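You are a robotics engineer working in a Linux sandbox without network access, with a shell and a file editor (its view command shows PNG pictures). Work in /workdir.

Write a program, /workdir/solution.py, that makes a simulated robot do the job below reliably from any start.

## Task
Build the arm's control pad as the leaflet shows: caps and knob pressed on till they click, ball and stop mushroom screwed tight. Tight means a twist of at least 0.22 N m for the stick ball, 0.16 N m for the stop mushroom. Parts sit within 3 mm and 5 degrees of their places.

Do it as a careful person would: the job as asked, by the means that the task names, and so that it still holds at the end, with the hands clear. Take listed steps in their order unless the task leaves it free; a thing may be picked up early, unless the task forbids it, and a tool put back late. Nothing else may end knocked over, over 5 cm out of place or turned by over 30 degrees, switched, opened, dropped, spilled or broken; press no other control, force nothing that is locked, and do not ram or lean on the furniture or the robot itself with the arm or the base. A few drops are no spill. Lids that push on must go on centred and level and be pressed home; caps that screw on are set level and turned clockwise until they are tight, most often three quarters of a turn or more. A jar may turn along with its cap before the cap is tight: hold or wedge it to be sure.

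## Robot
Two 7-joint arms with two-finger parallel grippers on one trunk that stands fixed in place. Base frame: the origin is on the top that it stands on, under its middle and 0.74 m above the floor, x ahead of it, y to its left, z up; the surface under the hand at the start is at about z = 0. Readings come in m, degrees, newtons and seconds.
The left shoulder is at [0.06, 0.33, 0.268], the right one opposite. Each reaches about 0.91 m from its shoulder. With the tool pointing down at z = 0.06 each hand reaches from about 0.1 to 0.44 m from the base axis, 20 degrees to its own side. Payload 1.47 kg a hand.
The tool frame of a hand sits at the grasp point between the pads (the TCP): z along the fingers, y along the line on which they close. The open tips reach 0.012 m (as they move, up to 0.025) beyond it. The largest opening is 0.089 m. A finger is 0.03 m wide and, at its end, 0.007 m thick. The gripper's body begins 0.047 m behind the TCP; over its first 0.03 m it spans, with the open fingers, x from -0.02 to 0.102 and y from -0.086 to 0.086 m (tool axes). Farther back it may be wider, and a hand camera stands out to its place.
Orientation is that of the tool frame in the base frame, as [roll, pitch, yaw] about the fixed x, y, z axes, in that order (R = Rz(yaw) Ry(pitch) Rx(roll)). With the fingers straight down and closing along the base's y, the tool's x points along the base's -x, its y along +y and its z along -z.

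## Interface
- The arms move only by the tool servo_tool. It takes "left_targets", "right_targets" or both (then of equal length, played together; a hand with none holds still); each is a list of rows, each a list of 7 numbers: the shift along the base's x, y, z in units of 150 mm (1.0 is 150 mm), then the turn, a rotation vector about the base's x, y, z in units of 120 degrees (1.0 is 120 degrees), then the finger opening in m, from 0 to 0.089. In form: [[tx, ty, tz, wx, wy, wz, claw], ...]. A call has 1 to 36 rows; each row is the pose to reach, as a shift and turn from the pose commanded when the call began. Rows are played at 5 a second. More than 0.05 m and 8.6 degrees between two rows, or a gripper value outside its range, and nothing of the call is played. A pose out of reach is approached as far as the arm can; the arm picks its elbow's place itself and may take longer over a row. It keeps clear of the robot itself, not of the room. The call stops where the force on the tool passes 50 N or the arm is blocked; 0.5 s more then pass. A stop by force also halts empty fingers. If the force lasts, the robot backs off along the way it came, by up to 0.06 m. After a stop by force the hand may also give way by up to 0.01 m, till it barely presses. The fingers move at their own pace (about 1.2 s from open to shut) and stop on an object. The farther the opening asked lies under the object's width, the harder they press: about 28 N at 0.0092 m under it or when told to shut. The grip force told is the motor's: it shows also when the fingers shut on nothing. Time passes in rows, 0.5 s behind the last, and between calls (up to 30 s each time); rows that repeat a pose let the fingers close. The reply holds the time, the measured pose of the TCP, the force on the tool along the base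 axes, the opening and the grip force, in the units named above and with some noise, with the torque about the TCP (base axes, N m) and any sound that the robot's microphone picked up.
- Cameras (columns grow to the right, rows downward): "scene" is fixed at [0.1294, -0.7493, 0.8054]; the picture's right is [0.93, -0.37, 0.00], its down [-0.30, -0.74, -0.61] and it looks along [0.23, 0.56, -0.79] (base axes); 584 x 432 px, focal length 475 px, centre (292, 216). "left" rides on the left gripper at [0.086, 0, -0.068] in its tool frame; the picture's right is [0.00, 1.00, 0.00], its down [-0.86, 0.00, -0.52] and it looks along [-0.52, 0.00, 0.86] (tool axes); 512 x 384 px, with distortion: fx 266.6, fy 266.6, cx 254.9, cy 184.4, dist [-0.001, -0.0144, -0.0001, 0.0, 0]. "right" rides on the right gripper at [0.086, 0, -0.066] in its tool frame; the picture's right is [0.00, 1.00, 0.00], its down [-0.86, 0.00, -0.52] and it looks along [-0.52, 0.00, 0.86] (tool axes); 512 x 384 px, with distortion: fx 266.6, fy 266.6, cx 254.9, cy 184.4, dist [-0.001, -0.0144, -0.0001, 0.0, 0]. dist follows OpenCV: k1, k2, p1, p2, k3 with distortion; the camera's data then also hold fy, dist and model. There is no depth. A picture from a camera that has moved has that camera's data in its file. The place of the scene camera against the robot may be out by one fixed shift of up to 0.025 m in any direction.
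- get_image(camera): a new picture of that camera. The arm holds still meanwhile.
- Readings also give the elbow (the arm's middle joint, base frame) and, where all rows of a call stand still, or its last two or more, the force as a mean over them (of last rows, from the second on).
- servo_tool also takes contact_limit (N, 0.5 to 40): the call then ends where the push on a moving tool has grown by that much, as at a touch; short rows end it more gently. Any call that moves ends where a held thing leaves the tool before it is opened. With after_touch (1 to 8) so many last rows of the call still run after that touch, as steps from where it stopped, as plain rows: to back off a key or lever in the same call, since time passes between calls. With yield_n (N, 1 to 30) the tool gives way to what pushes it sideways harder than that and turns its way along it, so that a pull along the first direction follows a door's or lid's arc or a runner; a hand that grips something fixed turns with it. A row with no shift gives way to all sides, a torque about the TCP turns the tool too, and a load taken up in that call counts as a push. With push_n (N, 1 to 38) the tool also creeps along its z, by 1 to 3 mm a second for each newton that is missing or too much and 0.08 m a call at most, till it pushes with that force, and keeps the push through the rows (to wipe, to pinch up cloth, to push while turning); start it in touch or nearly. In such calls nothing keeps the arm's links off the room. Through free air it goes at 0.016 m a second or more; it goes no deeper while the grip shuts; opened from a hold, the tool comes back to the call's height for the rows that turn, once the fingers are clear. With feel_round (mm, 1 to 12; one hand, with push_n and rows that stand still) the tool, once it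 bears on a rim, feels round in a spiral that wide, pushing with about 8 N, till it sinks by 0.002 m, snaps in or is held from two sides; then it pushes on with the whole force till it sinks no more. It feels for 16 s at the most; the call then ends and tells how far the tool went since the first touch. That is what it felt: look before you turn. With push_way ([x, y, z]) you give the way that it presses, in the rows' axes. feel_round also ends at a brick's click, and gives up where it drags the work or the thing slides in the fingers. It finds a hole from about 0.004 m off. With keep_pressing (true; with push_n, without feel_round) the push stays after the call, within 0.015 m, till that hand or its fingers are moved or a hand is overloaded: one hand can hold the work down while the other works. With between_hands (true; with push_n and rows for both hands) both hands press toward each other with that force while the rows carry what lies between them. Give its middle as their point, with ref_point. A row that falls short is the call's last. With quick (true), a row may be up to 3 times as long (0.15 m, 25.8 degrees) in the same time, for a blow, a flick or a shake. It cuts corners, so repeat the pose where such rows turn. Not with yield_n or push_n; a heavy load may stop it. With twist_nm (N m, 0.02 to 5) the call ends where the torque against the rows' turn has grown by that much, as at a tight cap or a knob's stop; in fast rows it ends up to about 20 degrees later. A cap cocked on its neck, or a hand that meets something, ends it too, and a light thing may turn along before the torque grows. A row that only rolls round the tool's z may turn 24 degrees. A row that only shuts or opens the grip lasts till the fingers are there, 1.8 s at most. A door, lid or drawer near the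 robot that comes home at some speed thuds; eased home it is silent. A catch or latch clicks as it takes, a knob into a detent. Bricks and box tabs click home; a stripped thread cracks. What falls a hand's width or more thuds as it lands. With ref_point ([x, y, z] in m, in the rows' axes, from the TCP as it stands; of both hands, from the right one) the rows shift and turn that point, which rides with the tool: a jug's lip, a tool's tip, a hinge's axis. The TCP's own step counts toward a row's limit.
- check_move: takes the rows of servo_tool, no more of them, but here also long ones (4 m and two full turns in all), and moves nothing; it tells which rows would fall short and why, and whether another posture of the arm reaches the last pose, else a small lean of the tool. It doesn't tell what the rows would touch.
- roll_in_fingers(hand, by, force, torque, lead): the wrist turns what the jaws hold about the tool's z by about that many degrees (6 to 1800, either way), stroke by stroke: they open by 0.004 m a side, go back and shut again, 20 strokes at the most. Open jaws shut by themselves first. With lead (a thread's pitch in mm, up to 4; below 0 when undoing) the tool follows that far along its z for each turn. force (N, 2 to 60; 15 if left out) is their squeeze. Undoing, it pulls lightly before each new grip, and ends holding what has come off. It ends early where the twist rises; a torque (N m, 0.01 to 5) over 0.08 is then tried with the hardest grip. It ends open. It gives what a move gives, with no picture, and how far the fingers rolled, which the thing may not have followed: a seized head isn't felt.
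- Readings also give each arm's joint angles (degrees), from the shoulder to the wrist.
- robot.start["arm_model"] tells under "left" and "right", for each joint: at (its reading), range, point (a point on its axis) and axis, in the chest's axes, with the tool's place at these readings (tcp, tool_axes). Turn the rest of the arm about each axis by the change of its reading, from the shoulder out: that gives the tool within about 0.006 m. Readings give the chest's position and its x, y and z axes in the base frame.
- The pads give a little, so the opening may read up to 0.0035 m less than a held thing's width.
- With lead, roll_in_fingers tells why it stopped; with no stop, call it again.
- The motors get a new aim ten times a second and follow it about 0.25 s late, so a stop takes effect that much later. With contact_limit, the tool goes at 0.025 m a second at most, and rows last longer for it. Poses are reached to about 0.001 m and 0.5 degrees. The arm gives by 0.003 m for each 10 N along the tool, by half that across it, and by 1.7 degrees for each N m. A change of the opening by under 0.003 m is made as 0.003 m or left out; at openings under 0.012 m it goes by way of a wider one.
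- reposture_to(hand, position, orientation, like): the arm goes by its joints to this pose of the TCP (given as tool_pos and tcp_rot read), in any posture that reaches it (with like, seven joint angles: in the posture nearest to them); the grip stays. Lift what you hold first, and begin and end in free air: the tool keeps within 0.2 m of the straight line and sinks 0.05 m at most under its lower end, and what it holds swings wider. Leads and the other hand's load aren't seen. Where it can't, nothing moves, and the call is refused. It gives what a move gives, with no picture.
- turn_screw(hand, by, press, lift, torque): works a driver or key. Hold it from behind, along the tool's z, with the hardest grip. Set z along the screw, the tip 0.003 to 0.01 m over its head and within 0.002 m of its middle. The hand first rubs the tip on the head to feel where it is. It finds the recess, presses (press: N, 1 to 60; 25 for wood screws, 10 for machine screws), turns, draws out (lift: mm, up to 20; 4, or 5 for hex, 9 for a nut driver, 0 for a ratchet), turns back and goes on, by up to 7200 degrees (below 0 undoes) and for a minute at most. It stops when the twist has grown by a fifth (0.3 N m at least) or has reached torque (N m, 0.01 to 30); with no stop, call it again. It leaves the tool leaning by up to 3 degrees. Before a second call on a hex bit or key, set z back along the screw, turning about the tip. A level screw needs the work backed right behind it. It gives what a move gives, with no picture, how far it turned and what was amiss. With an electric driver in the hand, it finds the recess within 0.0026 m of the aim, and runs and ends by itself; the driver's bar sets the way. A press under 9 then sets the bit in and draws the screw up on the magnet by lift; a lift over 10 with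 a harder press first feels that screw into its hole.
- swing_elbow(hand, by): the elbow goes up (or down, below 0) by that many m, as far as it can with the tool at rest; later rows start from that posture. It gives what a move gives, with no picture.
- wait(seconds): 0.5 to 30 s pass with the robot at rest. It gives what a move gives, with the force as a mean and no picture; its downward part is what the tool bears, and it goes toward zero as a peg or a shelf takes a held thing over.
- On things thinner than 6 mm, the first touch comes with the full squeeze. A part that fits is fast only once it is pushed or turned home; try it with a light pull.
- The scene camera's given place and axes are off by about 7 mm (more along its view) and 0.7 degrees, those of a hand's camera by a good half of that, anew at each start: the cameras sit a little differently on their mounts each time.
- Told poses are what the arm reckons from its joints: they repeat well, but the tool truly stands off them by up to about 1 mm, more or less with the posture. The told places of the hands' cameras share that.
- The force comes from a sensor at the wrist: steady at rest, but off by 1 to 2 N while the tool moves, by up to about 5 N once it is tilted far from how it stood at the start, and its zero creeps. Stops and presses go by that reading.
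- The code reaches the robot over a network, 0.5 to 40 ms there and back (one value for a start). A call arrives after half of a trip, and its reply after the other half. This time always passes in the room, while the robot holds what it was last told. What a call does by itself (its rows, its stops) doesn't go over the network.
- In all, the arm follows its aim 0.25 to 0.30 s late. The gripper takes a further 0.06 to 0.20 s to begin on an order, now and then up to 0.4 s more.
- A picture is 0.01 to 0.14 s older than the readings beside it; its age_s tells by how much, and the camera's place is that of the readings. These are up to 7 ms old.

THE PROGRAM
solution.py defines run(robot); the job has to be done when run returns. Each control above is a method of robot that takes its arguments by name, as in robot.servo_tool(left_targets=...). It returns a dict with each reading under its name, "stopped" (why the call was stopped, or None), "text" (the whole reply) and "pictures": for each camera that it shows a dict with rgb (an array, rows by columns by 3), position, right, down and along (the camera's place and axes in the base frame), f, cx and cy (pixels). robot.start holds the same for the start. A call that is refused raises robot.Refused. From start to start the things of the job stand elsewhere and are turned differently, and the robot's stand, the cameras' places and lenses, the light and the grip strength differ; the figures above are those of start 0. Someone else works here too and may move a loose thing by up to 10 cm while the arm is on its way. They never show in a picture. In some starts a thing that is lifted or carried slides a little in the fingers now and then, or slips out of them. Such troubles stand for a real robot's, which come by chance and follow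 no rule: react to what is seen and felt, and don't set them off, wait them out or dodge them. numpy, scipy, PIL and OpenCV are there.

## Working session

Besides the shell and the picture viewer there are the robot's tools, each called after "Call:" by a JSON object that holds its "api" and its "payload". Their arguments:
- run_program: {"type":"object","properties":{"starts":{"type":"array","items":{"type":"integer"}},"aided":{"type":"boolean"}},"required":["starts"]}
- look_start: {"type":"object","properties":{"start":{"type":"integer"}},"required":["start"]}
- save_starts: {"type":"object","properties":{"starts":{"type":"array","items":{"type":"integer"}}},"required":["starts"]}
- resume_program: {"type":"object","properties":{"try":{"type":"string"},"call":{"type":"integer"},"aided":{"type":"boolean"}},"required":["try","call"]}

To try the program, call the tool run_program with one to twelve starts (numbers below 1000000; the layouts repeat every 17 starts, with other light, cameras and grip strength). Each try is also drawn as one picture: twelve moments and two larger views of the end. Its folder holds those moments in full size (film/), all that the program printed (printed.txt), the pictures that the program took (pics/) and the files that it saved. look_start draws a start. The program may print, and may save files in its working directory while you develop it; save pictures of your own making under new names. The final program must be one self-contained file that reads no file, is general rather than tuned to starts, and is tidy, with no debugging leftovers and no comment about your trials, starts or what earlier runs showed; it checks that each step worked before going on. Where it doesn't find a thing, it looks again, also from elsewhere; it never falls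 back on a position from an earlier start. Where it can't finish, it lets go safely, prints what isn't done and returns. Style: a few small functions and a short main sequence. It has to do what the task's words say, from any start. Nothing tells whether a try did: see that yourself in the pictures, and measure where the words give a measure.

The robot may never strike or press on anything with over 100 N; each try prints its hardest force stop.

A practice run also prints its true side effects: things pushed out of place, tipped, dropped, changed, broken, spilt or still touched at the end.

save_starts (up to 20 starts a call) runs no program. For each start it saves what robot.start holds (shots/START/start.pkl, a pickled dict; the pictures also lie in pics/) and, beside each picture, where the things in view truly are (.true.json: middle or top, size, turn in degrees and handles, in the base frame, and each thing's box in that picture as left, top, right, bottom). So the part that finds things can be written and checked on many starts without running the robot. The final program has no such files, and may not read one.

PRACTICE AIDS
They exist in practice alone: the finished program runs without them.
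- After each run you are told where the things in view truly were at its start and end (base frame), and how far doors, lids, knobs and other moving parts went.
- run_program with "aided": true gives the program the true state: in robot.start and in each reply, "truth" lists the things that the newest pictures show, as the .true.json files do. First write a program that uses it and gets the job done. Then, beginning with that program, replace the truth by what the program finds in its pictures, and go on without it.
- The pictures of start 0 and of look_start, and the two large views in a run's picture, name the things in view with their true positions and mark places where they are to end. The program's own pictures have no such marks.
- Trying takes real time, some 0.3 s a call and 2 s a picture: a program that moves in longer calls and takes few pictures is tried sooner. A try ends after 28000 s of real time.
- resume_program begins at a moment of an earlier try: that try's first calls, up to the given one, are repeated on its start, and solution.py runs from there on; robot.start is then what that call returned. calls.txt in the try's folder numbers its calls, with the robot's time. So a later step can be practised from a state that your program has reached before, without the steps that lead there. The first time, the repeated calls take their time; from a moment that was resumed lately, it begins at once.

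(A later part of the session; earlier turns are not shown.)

View /workdir/tmp/a.png

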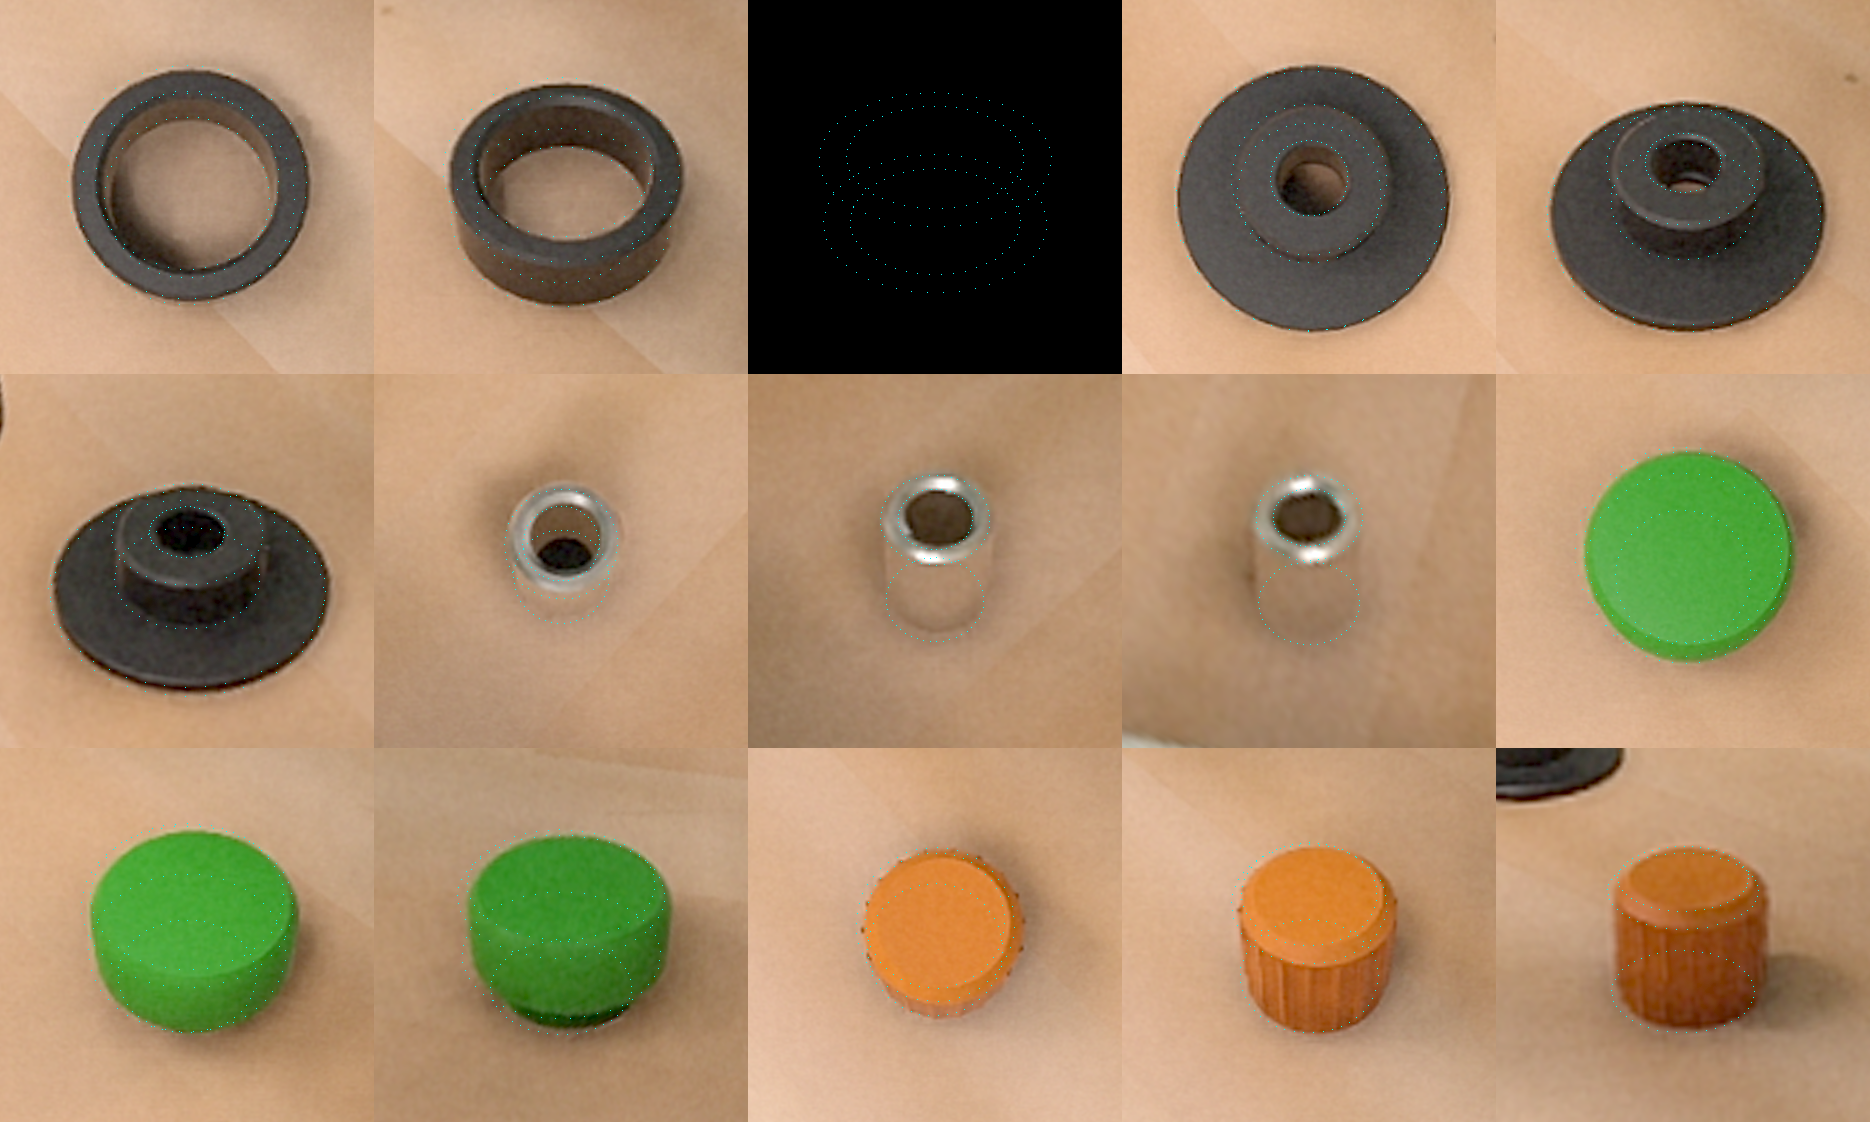

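View /workdir/tmp/b.png

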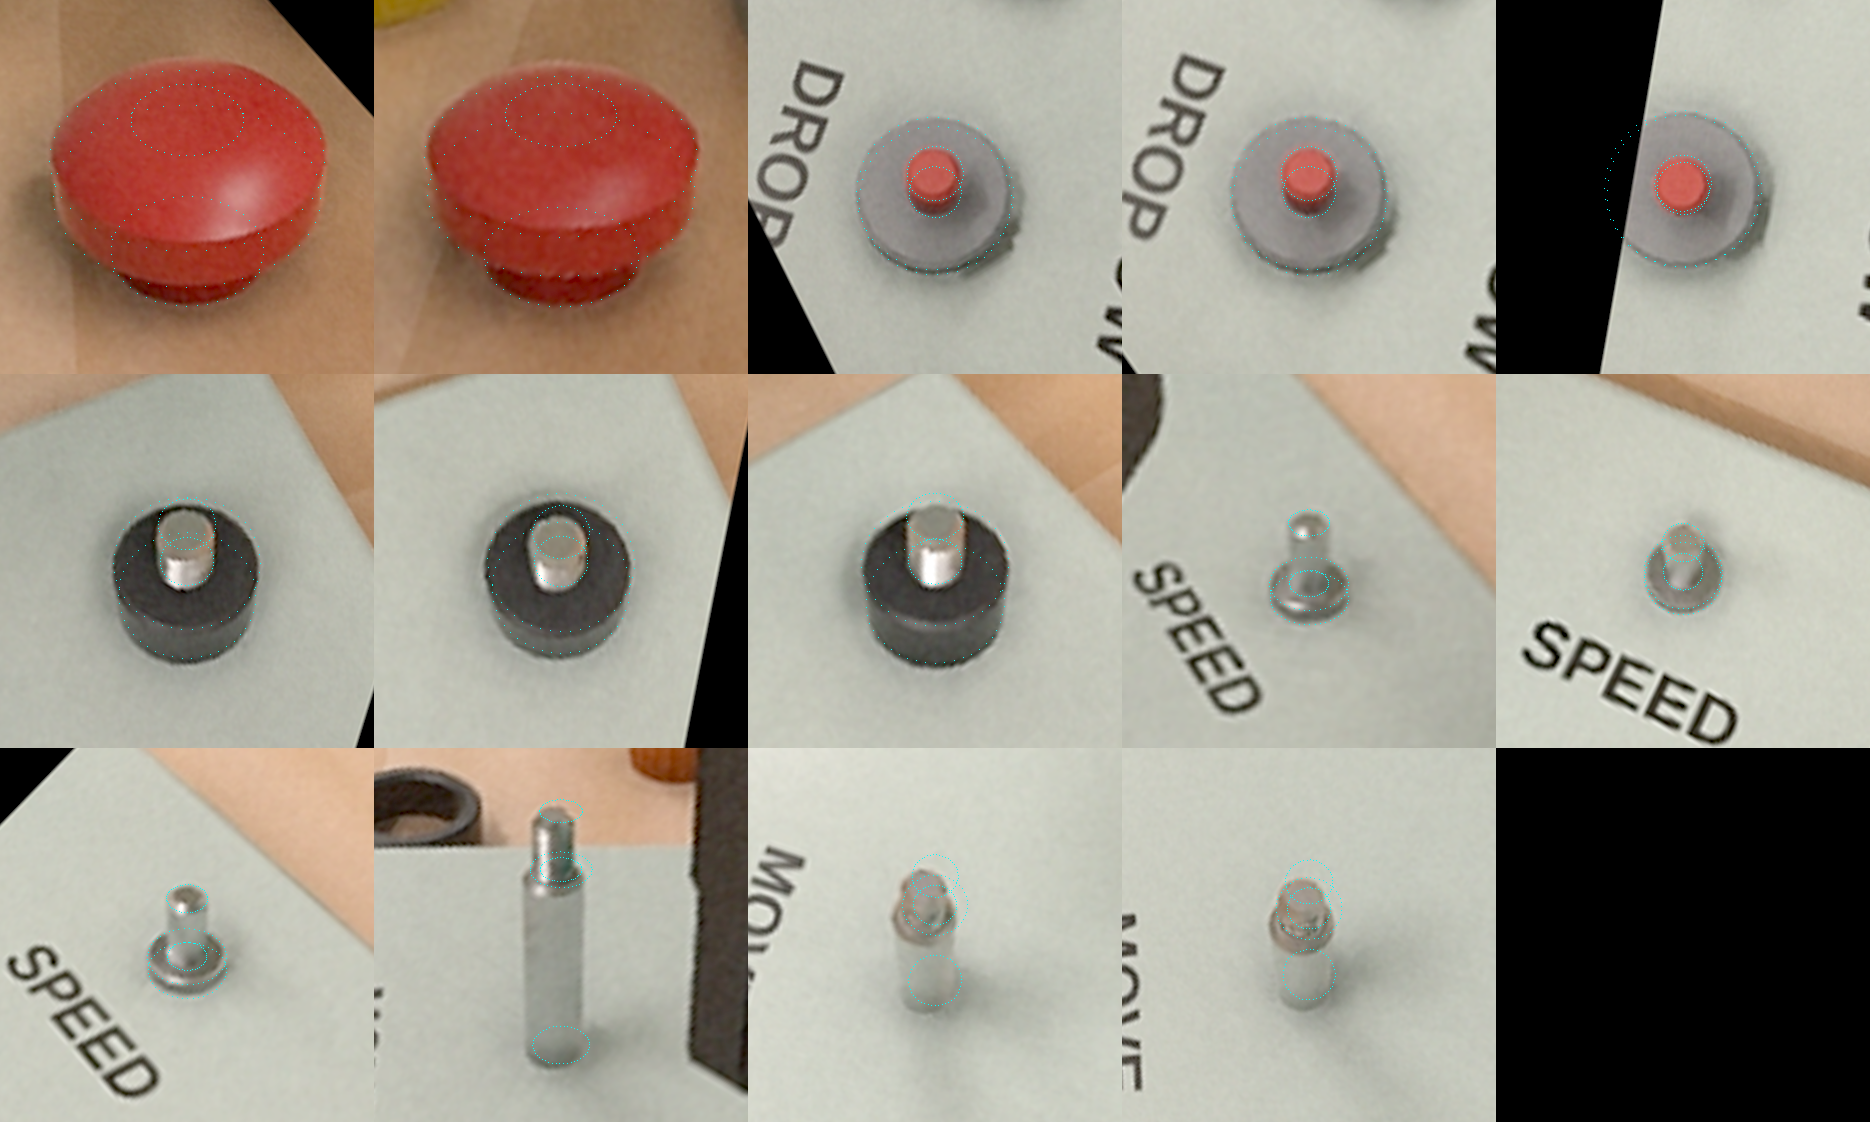

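```bash
cd /workdir && ls && cat lib0.py && ls tmp runs && cat tmp/geo.py
```

```text
lib0.py
pics
runs
shots
solution.py
start0
tmp
import numpy as np, cv2, pickle, json
from scipy.spatial.transform import Rotation as Rot
def rpy2R(rpy): return Rot.from_euler('xyz',rpy,degrees=True).as_matrix()
def down(yaw=0,tilt=0):
    # yaw: heading in which the camera looks; tilt: fingers lean toward heading
    return Rot.from_euler('z',yaw,degrees=True).as_matrix()@Rot.from_euler('y',-tilt,degrees=True).as_matrix()@np.diag([-1.,1,-1])
class H:
    def __init__(s,robot):
        s.r=robot; s.last=robot.start; s.gap={h:0.089 for h in('left','right')}
    def pose(s,h): return np.array(s.last[h+'_tool_pos']),rpy2R(s.last[h+'_tcp_rot'])
    def rows(s,h,p,R,gap=None,step=0.045,n=1):
        p0,R0=s.pose(h)
        if gap is not None: s.gap[h]=gap
        rv=Rot.from_matrix(R@R0.T).as_rotvec(degrees=True); d=np.array(p)-p0
        n=int(max(n,np.ceil(np.linalg.norm(d)/step),np.ceil(np.linalg.norm(rv)/8)))
        return [list(d*k/n/.15)+list(rv*k/n/120)+[s.gap[h]] for k in range(1,n+1)]
    def go(s,h,p,R=None,gap=None,step=0.045,n=1,**kw):
        if R is None: R=s.pose(h)[1]
        s.last=s.r.servo_tool(**{h+'_targets':s.rows(h,p,R,gap,step,n)},**kw)
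        return s.last
    def show(s,h,tag=''):
        l=s.last
        print(tag,l['time_s'],l[h+'_tool_pos'],l[h+'_tcp_rot'],'F',l[h+'_wrist_force'],'T',l[h+'_ft_torque'],'gap',l[h+'_finger_gap'],l[h+'_finger_force'],l['stopped'])
def snap(robot,h,store,tag,a):
    r=robot.get_image(camera=h)
    p=dict(r['pictures'][h]); p['tag']=tag; p['hand']=h; p['tcp']=a.pose(h); p['truth']=r.get('truth'); p['gap']=a.last[h+'_finger_gap']
    store.append(p); return p
def hold(a,h,n=2):
    a.last=a.r.servo_tool(**{h+'_targets':[[0]*6+[a.gap[h]]]*n}); return a.last
BASE={'left':np.array([0.06,0.33]),'right':np.array([0.06,-0.33])}
def polar(h,p,R):
    d=np.array(p[:2])-BASE[h]; az=np.degrees(np.arctan2(d[1],d[0]))
    head=np.degrees(np.arctan2(-R[1,0],-R[0,0]))
    return np.array([np.hypot(*d),az,p[2],(head-az)%360])
def unpolar(h,q):
    a=np.radians(q[1]); return np.r_[BASE[h]+q[0]*np.array([np.cos(a),np.sin(a)]),q[2]],down(q[1]+q[3])
def prow(a,h,p,R,gap):
    p0,R0=a.pose(h)
    return list((np.array(p)-p0)/.15)+list(Rot.from_matrix(R@R0.T).as_rotvec(degrees=True)/120)+[gap]
def pgo(a,h,q):
    q0=polar(h,*a.pose(h)); q=np.array(q,float); d=q-q0
    n=int(np.ceil(max(abs(d[1]+d[3])/8,np.linalg.norm([d[0],d[2],np.radians(d[1])*max(q[0],q0[0])])/0.045,1)))
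    P=[unpolar(h,q0+d*k/n) for k in range(1,n+1)]
    for i in range(0,n,18):
        a.last=a.r.servo_tool(**{h+'_targets':[prow(a,h,p,R,a.gap[h]) for p,R in P[i:i+18]]})
runs:
002_start1
003_start0
004_start1
005_start3
006_start3
008_start1
009_start0
009_start1

tmp:
a.png
b.png
c1.py
col.py
fix1.pkl
g1.py
g2.py
g3.py
g4.py
g5.py
geo.py
hard.py
lay.png
mont.py
plot.py
r1.py
sA.png
sB.png
sheet.py
sheet0.png
sheet12.png
sheet15.png
sheet2.py
sheet3.png
sheet6.png
sheet9.png
import pickle, numpy as np, cv2
from scipy.spatial.transform import Rotation as Rot
class Cam:
    def __init__(s,p,fix=None):
        s.p=p; s.rgb=p['rgb']
        s.R=np.array([p['right'],p['down'],p['along']]).T
        U,_,V=np.linalg.svd(s.R); s.R=U@V
        s.t=np.array(p['position'],float)
        if fix is not None:
            s.t=s.t+s.R@fix[:3]; s.R=s.R@Rot.from_rotvec(fix[3:6]).as_matrix()
        s.f=np.array([p['f'],p.get('fy',p['f'])]); s.c=np.array([p['cx'],p['cy']]); s.k=np.array(p.get('dist',np.zeros(5)),float)
    def px(s,P):
        q=(np.asarray(P)-s.t)@s.R; x=q[...,0]/q[...,2]; y=q[...,1]/q[...,2]; r=x*x+y*y
        k1,k2,p1,p2,k3=s.k
        g=1+k1*r+k2*r*r+k3*r**3
        o=np.stack([x*g+2*p1*x*y+p2*(r+2*x*x), y*g+p1*(r+2*y*y)+2*p2*x*y],-1)*s.f+s.c
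        o[(q[...,2]<0.01)|(r>2.5)]=-1e4
        return o
def L(con,P):
    c,s=np.cos(con[2]),np.sin(con[2]); P=np.asarray(P,float)
    return np.stack([con[0]+c*P[...,0]-s*P[...,1],con[1]+s*P[...,0]+c*P[...,1],P[...,2]],-1)
def rect(cam,con,z,res=0.0005,U=0.16,V=0.095):
    u,v=np.meshgrid(np.arange(-U,U,res),np.arange(V,-V,-res))
    m=cam.px(L(con,np.stack([u,v,u*0+z],-1))).astype(np.float32)
    return cv2.remap(cam.rgb,m[...,0],m[...,1],cv2.INTER_CUBIC),u,v
```

```bash
cd /workdir && cat tmp/g2.py && cat solution.py && cat shots/1/pics/000_scene.true.json | head -c 3500
```

```text
import sys; sys.path.insert(0,'tmp')
from geo import *
from scipy.optimize import least_squares
np.set_printoptions(suppress=True,precision=3,linewidth=150)
S=pickle.load(open('runs/004_start1/geo.pkl','rb'))
for p in S[::3]:
    t,R=p['tcp']; print((R.T@(p['position']-t))*1000, R.T@p['along'],R.T@p['right'])
W={'MOVE':(-0.087,-0.057),'SPEED':(-0.062,0.032),'HOME':(0,-0.004),'SLOW':(0.052,-0.004),'GRIP':(0,-0.064),'DROP':(0.052,-0.064),'TURN':(0.104,-0.064)}
B=[(0,.021),(.05,.021),(0,-.037),(.05,-.037),(.10,-.037)]
con=np.array([0.354,0.194,np.radians(-134)]); fix=np.zeros(6); Z=0.036
Wp=np.array(list(W.values())); Bp=np.array([b+(0.047,) for b in B])
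def word(cam,con,c,Z):
    res=0.00025
    u,v=np.meshgrid(np.arange(-.026,.026,res),np.arange(.009,-.009,-res))
    P=L(con,np.stack([u+c[0],v+c[1],u*0+Z],-1)); m=cam.px(P).astype(np.float32)
    if m.min()<1 or m[...,0].max()>510 or m[...,1].max()>382: return None
    g=cv2.remap(cam.rgb.astype(np.float32).mean(2),m[...,0],m[...,1],cv2.INTER_LINEAR)
    bg=cv2.morphologyEx(cv2.GaussianBlur(g,(0,0),3),cv2.MORPH_CLOSE,np.ones((25,25)))
    d=np.clip(1-g/bg-0.15,0,1)
    if bg.min()<0.7*np.median(bg): return None
    w=d*(np.abs(v)<0.007)*(np.abs(u)<0.022)
    return cam.px((P*w[...,None]).sum((0,1))/w.sum())
def stem(cam,P):
    c=cam.px(P); r=int(cam.f[0]*0.012/np.linalg.norm(P-cam.t)*1.3)
    x,y=c.round().astype(int)
    if x<r or y<r or x>511-r or y>383-r: return None
    q=cam.rgb[y-r:y+r+1,x-r:x+r+1].astype(float)
    red=(q[...,0]-q[...,1])/(q[...,0]+q[...,1]+10)
    m=red>0.3
    if m.sum()<10: return None
    yy,xx=np.nonzero(m); return np.array([xx.mean()+x-r,yy.mean()+y-r])
V=[0,1,2,3,4,5,6,7,8,12]
for it in range(4):
    obs=[]
    for i in V:
        cam=Cam(S[i],fix)
        for k in range(7):
            o=word(cam,con,Wp[k],Z)
            if o is not None: obs.append((i,k,o))
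        for k in range(5):
            o=stem(cam,L(con,Bp[k]))
            if o is not None: obs.append((i,7+k,o))
    def res(x,full=True):
        fx=x[:6];w=x[6:20].reshape(7,2);z=x[20];b=x[21:31].reshape(5,2);zb=x[31];cn=x[32:35]
        P=L(cn,np.vstack([np.c_[w,np.full(7,z)],np.c_[b,np.full(5,zb)]]))
        cams={i:Cam(S[i],fx) for i in V}
        for c in cams.values(): c.f=c.f*(1+x[35])
        r=np.concatenate([cams[i].px(P[k])-o for i,k,o in obs])
        return np.r_[r,fx[:3]/0.005*0.1,(z-0.036)/0.0001,((b-B)/0.001*0.3).ravel()]
    x0=np.r_[fix,Wp.ravel(),Z,Bp[:,:2].ravel(),Bp[0,2],con,0]
    s=least_squares(res,x0,loss='soft_l1',f_scale=0.3,x_scale=0.001); x=s.x
    fix=x[:6];Wp=x[6:20].reshape(7,2);Z=x[20];Bp=np.c_[x[21:31].reshape(5,2),np.full(5,x[31])];con=x[32:35]
    r=np.linalg.norm(s.fun[:2*len(obs)].reshape(-1,2),axis=1)
    print(len(obs),np.median(r),np.percentile(r,90),fix[:3]*1000,np.degrees(fix[3:]),con[:2]*1000,np.degrees(con[2]),x[35])
print(Wp*1000,Z,Bp*1000)
for i in V: print(i,np.array([r[j] for j,o in enumerate(obs) if o[0]==i]).round(1))
pickle.dump((fix,con),open('tmp/fix1.pkl','wb'))
import numpy as np, cv2, pickle, json
from scipy.spatial.transform import Rotation as Rot
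def rpy2R(rpy): return Rot.from_euler('xyz',rpy,degrees=True).as_matrix()
def down(yaw=0,tilt=0):
    # yaw: heading in which the camera looks; tilt: fingers lean toward heading
    return Rot.from_euler('z',yaw,degrees=True).as_matrix()@Rot.from_euler('y',-tilt,degrees=True).as_matrix()@np.diag([-1.,1,-1])
class H:
    def __init__(s,robot):
        s.r=robot; s.last=robot.start; s.gap={h:0.089 for h in('left','right')}
    def pose(s,h): return np.array(s.last[h+'_tool_pos']),rpy2R(s.last[h+'_tcp_rot'])
    def rows(s,h,p,R,gap=None,step=0.045,n=1):
        p0,R0=s.pose(h)
        if gap is not None: s.gap[h]=gap
        rv=Rot.from_matrix(R@R0.T).as_rotvec(degrees=True); d=np.array(p)-p0
        n=int(max(n,np.ceil(np.linalg.norm(d)/step),np.ceil(np.linalg.norm(rv)/8)))
        return [list(d*k/n/.15)+list(rv*k/n/120)+[s.gap[h]] for k in range(1,n+1)]
    def go(s,h,p,R=None,gap=None,step=0.045,n=1,**kw):
        if R is None: R=s.pose(h)[1]
        s.last=s.r.servo_tool(**{h+'_targets':s.rows(h,p,R,gap,step,n)},**kw)
        return s.last
    def show(s,h,tag=''):
        l=s.last
        print(tag,l['time_s'],l[h+'_tool_pos'],l[h+'_tcp_rot'],'F',l[h+'_wrist_force'],'T',l[h+'_ft_torque'],'gap',l[h+'_finger_gap'],l[h+'_finger_force'],l['stopped'])
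def snap(robot,h,store,tag,a):
    r=robot.get_image(camera=h)
    p=dict(r['pictures'][h]); p['tag']=tag; p['hand']=h; p['tcp']=a.pose(h); p['truth']=r.get('truth'); p['gap']=a.last[h+'_finger_gap']
    store.append(p); return p
def hold(a,h,n=2):
    a.last=a.r.servo_tool(**{h+'_targets':[[0]*6+[a.gap[h]]]*n}); return a.last
BASE={'left':np.array([0.06,0.33]),'right':np.array([0.06,-0.33])}
def polar(h,p,R):
    d=np.array(p[:2])-BASE[h]; az=np.degrees(np.arctan2(d[1],d[0]))
    head=np.degrees(np.arctan2(-R[1,0],-R[0,0]))
    return np.array([np.hypot(*d),az,p[2],(head-az)%360])
def unpolar(h,q):
    a=np.radians(q[1]); return np.r_[BASE[h]+q[0]*np.array([np.cos(a),np.sin(a)]),q[2]],down(q[1]+q[3])
def prow(a,h,p,R,gap):
    p0,R0=a.pose(h)
    return list((np.array(p)-p0)/.15)+list(Rot.from_matrix(R@R0.T).as_rotvec(degrees=True)/120)+[gap]
def pgo(a,h,q):
    q0=polar(h,*a.pose(h)); q=np.array(q,float); d=q-q0
    n=int(np.ceil(max(abs(d[1]+d[3])/8,np.linalg.norm([d[0],d[2],np.radians(d[1])*max(q[0],q0[0])])/0.045,1)))
    P=[unpolar(h,q0+d*k/n) for k in range(1,n+1)]
    for i in range(0,n,18):
        a.last=a.r.servo_tool(**{h+'_targets':[prow(a,h,p,R,a.gap[h]) for p,R in P[i:i+18]]})
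def run(robot):
    a=H(robot); S=[]
    T=robot.start['truth']
    if isinstance(T,dict): T=T['things']
    con=[t for t in T if 'console' in t['name']][0]
    f=con['yaw']+90
    if con['centre'][1]>0:
        h='left'; P=[(0.30,0.28,0.38),(0.42,0.40,0.38)]
    else:
        h='left'; P=[(0.36,0.1,0.4),(0.36,0.3,0.4)]; f=f-20
    for p in P:
      for dh in (0,-35):
        a.go(h,p,down(f+dh,50)); a.go(h,p,down(f+dh,80)); hold(a,h); a.show(h); snap(robot,h,S,'room',a)
        print([l for l in a.last['text'].split('\n') if 'lean' in l or 'reach' in l])
    pickle.dump(S,open('room.pkl','wb'))
{"time_s": 0.0, "things": [{"name": "pad console", "centre": [0.354, 0.194, 0.04], "size": [0.29, 0.16, 0.08], "yaw": -134.0, "tilt": 0, "foot_top_z": [0.0, 0.08], "box": [134, 187, 299, 319]}, {"name": "button ring", "centre": [0.065, 0.078, 0.006], "size": [0.034, 0.034, 0.012], "yaw": -56.0, "tilt": 0, "foot_top_z": [0.0, 0.012], "box": [338, 178, 355, 191]}, {"name": "button ring", "centre": [0.226, 0.271, 0.006], "size": [0.034, 0.034, 0.012], "yaw": 91.0, "tilt": 0, "foot_top_z": [0.0, 0.012], "box": [302, 250, 322, 268]}, {"name": "button ring", "centre": [0.452, 0.372, 0.006], "size": [0.034, 0.034, 0.012], "yaw": -90.0, "tilt": 0, "foot_top_z": [0.0, 0.012], "box": [182, 327, 207, 350]}, {"name": "button ring", "centre": [0.328, -0.042, 0.006], "size": [0.034, 0.034, 0.012], "yaw": -128.0, "tilt": 0, "foot_top_z": [0.0, 0.012], "box": [195, 176, 213, 189]}, {"name": "button ring", "centre": [0.302, 0.469, 0.006], "size": [0.034, 0.034, 0.012], "yaw": 120.0, "tilt": 0, "foot_top_z": [0.0, 0.012], "box": [307, 344, 332, 368]}, {"name": "dust disc", "centre": [0.613, 0.378, 0.006], "size": [0.042, 0.042, 0.012], "yaw": 26.0, "tilt": 0, "foot_top_z": [0.0, 0.012], "box": [59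, 366, 93, 392]}, {"name": "stick sleeve", "centre": [0.21, 0.063, 0.011], "size": [0.016, 0.015, 0.022], "yaw": -121.0, "tilt": 0, "foot_top_z": [0.0, 0.022], "box": [272, 187, 281, 199]}, {"name": "stop collar", "centre": [0.093, -0.087, 0.006], "size": [0.048, 0.048, 0.012], "yaw": -41.0, "tilt": 0, "foot_top_z": [0.0, 0.013], "box": [291, 144, 313, 159]}, {"name": "button cap", "centre": [0.553, 0.289, 0.01], "size": [0.03, 0.03, 0.02], "yaw": -25.0, "tilt": 0, "foot_top_z": [0.0, 0.02], "box": [101, 307, 123, 328]}, {"name": "button cap", "centre": [0.17, -0.165, 0.01], "size": [0.03, 0.03, 0.02], "yaw": -75.0, "tilt": 0, "foot_top_z": [0.0, 0.02], "box": [251, 135, 264, 147]}, {"name": "button cap", "centre": [0.466, 0.112, 0.01], "size": [0.03, 0.03, 0.02], "yaw": -177.0, "tilt": 0, "foot_top_z": [0.0, 0.02], "box": [140, 229, 159, 246]}, {"name": "button cap", "centre": [0.084, 0.162, 0.01], "size": [0.03, 0.03, 0.02], "yaw": -148.0, "tilt": 0, "foot_top_z": [0.0, 0.02], "box": [350, 198, 366, 213]}, {"name": "button cap", "centre": [0.176, 0.362, 0.01], "size": [0.03, 0.03, 0.02], "yaw": -98.0, "tilt": 0, "foot_top_z": [0.0, 0.02], "box": [355, 272, 375, 292]}, {"name": "stop mushroom", "centre": [0.11, 0.01, 0.014], "size": [0.04, 0.04, 0.027], "yaw": -62.0, "tilt": 0, "foot_top_z": [0.0, 0.027], "box": [303, 161, 322, 179]}, {"name": "speed knob", "centre": [0.524, 0.354, 0.01], "size": [0.022, 0.022, 0.02], "yaw": -45.0, "tilt": 0, "foot_top_z": [0.0, 0.02], "box": [131, 332, 149, 353]}]}
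```

Call:
{"api": "look_start", "payload": {"start": 1}}

```text
time_s: 0.0
left_tool_pos: [0.2947, 0.4408, 0.3139]
left_tcp_rot: [-180.0, 0.0, 180.0]
left_wrist_force: [0.0, 0.0, 0.0]
left_ft_torque: [0.0, 0.0, 0.0]
left_finger_gap: 0.0888
left_finger_force: 0.2
left_joint angles: [-49.3, -46.1, 15.9, 138.9, 11.4, 86.2, 141.2]
left_elbow: [-0.044, 0.1871, 0.508]
right_tool_pos: [0.4574, 0.0658, 0.2511]
right_tcp_rot: [179.9, 0.0, -179.9]
right_wrist_force: [0.0, 0.0, 0.0]
right_ft_torque: [0.0, 0.0, 0.0]
right_finger_gap: 0.0888
right_finger_force: 0.1
right_joint angles: [41.2, 16.9, 4.3, 91.6, -1.3, 71.5, -134.4]
right_elbow: [0.159, -0.238, 0.5329]
chest position: [0.0001, -0.0001, 0.2681]
chest axes: [[1.0, 0.0004, 0.0], [-0.0004, 1.0, 0.0], [0.0, 0.0, 1.0]]
pictures: runs/010_start1/pics/000_scene.png, runs/010_start1/pics/000_right.png, runs/010_start1/pics/000_left.png
```

View /workdir/runs/010_start1/pics/000_scene.png

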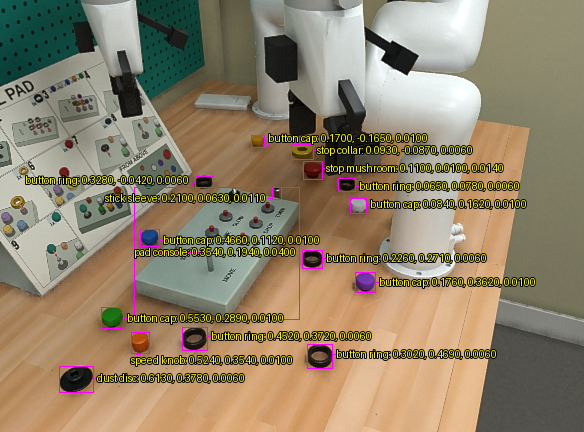

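```bash
cd /workdir && cat tmp/mont.py; cat tmp/plot.py; ls runs/004_start1/pics | head -50; ls runs/003_start0/pics
```

```text
import sys,cv2,numpy as np
out,cols,scale,rot=sys.argv[1],int(sys.argv[2]),float(sys.argv[3]),int(sys.argv[4])
ims=[]
for f in sys.argv[5:]:
    im=cv2.imread(f)
    if rot: im=im[::-1,::-1].copy()
    im=cv2.resize(im,None,fx=scale,fy=scale,interpolation=cv2.INTER_CUBIC if scale>1 else cv2.INTER_AREA)
    cv2.putText(im,f.split('/')[-1][:-4],(5,15),0,0.5,(0,255,255),1)
    ims.append(im)
h=max(i.shape[0] for i in ims);w=max(i.shape[1] for i in ims)
ims=[cv2.copyMakeBorder(i,0,h-i.shape[0],0,w-i.shape[1],0) for i in ims]
while len(ims)%cols: ims.append(ims[0]*0)
cv2.imwrite(out,np.vstack([np.hstack(ims[i:i+cols]) for i in range(0,len(ims),cols)]))
import pickle, numpy as np, cv2, json
ims=[]
for s in range(17):
    d=pickle.load(open(f'shots/{s}/start.pkl','rb'))
    t=json.load(open(f'shots/{s}/pics/000_scene.true.json'))['things']
    im=np.full((330,440,3),255,np.uint8)
    P=lambda x,y:(int(220-y*300),int(280-x*300))
    for y in (0.33,-0.33): cv2.circle(im,P(0.06,y),int(0.063*300),(100,100,100),1)
    cv2.circle(im,P(0,0),int(0.05*300),(100,100,100),1)
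    for o in t:
        c=o['centre']
        if o['name'] in('pad console','leaflet'):
            a=np.radians(o['yaw']);u=np.array([np.cos(a),np.sin(a)]);v=np.array([-u[1],u[0]])
            pts=[P(*(np.array(c[:2])+u*i*o['size'][0]/2+v*j*o['size'][1]/2)) for i,j in((1,1),(1,-1),(-1,-1),(-1,1))]
            cv2.polylines(im,[np.array(pts)],True,(0,100,0))
            if o['name']=='pad console':
                cc=np.array(c[:2])+v*0.31
                pts=[P(*(cc+u*i*.21+v*j*.0965)) for i,j in((1,1),(1,-1),(-1,-1),(-1,1))]
                cv2.polylines(im,[np.array(pts)],True,(200,200,200))
                C=np.array(c[:2]);U,V=u,v
        else:
            cv2.circle(im,P(*c[:2]),int(o['size'][0]*150),(0,0,200),1)
            cv2.putText(im,o['name'].split()[1][:3],P(*c[:2]),0,0.35,(0,0,0))
    for h in('left','right'):
        cv2.drawMarker(im,P(*d[h+'_tool_pos'][:2]),(255,0,0))
    cv2.putText(im,f'{s}',(5,20),0,0.7,(0,0,0),2)
    ims.append(im)
    ps=np.array([o['centre'][:2] for o in t if o['name'] not in('pad console','leaflet')])
    loc=np.c_[(ps-C)@U,(ps-C)@V]
    D=np.linalg.norm(ps[:,None]-ps[None],axis=2)+np.eye(len(ps))
    print(s,'u',loc[:,0].min().round(3),loc[:,0].max().round(3),'v',loc[:,1].min().round(3),loc[:,1].max().round(3),'mind',D.min().round(3),'r0',np.linalg.norm(ps,axis=1).min().round(3),'rbase',min(np.linalg.norm(ps-[.06,.33],axis=1).min(),np.linalg.norm(ps-[.06,-.33],axis=1).min()).round(3),
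      'cons', np.min(np.linalg.norm(np.maximum(np.abs(loc)-[.145,.08],0),axis=1)).round(3))
ims+= [ims[0]*0]*3
cv2.imwrite('tmp/lay.png',np.vstack([np.hstack(ims[i:i+4]) for i in range(0,20,4)]))
000_left.json
000_left.png
000_right.json
000_right.png
000_scene.json
000_scene.png
007_left.json
007_left.png
013_left.json
013_left.png
018_left.json
018_left.png
024_left.json
024_left.png
030_left.json
030_left.png
036_left.json
036_left.png
042_left.json
042_left.png
047_left.json
047_left.png
053_left.json
053_left.png
059_left.json
059_left.png
064_left.json
064_left.png
070_left.json
070_left.png
076_left.json
076_left.png
082_left.json
082_left.png
088_left.json
088_left.png
094_left.json
094_left.png
099_left.json
099_left.png
105_left.json
105_left.png
111_left.json
111_left.png
117_left.json
117_left.png
123_left.json
123_left.png
129_left.json
129_left.png
000_left.json
000_left.png
000_right.json
000_right.png
000_scene.json
000_scene.png
004_right.json
004_right.png
008_right.json
008_right.png
011_right.json
011_right.png
014_right.json
014_right.png
017_right.json
017_right.png
021_right.json
021_right.png
024_right.json
024_right.png
027_right.json
027_right.png
030_right.json
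030_right.png
034_right.json
034_right.png
036_right.json
036_right.png
038_right.json
038_right.png
040_right.json
040_right.png
043_right.json
043_right.png
045_right.json
045_right.png
047_right.json
047_right.png
```

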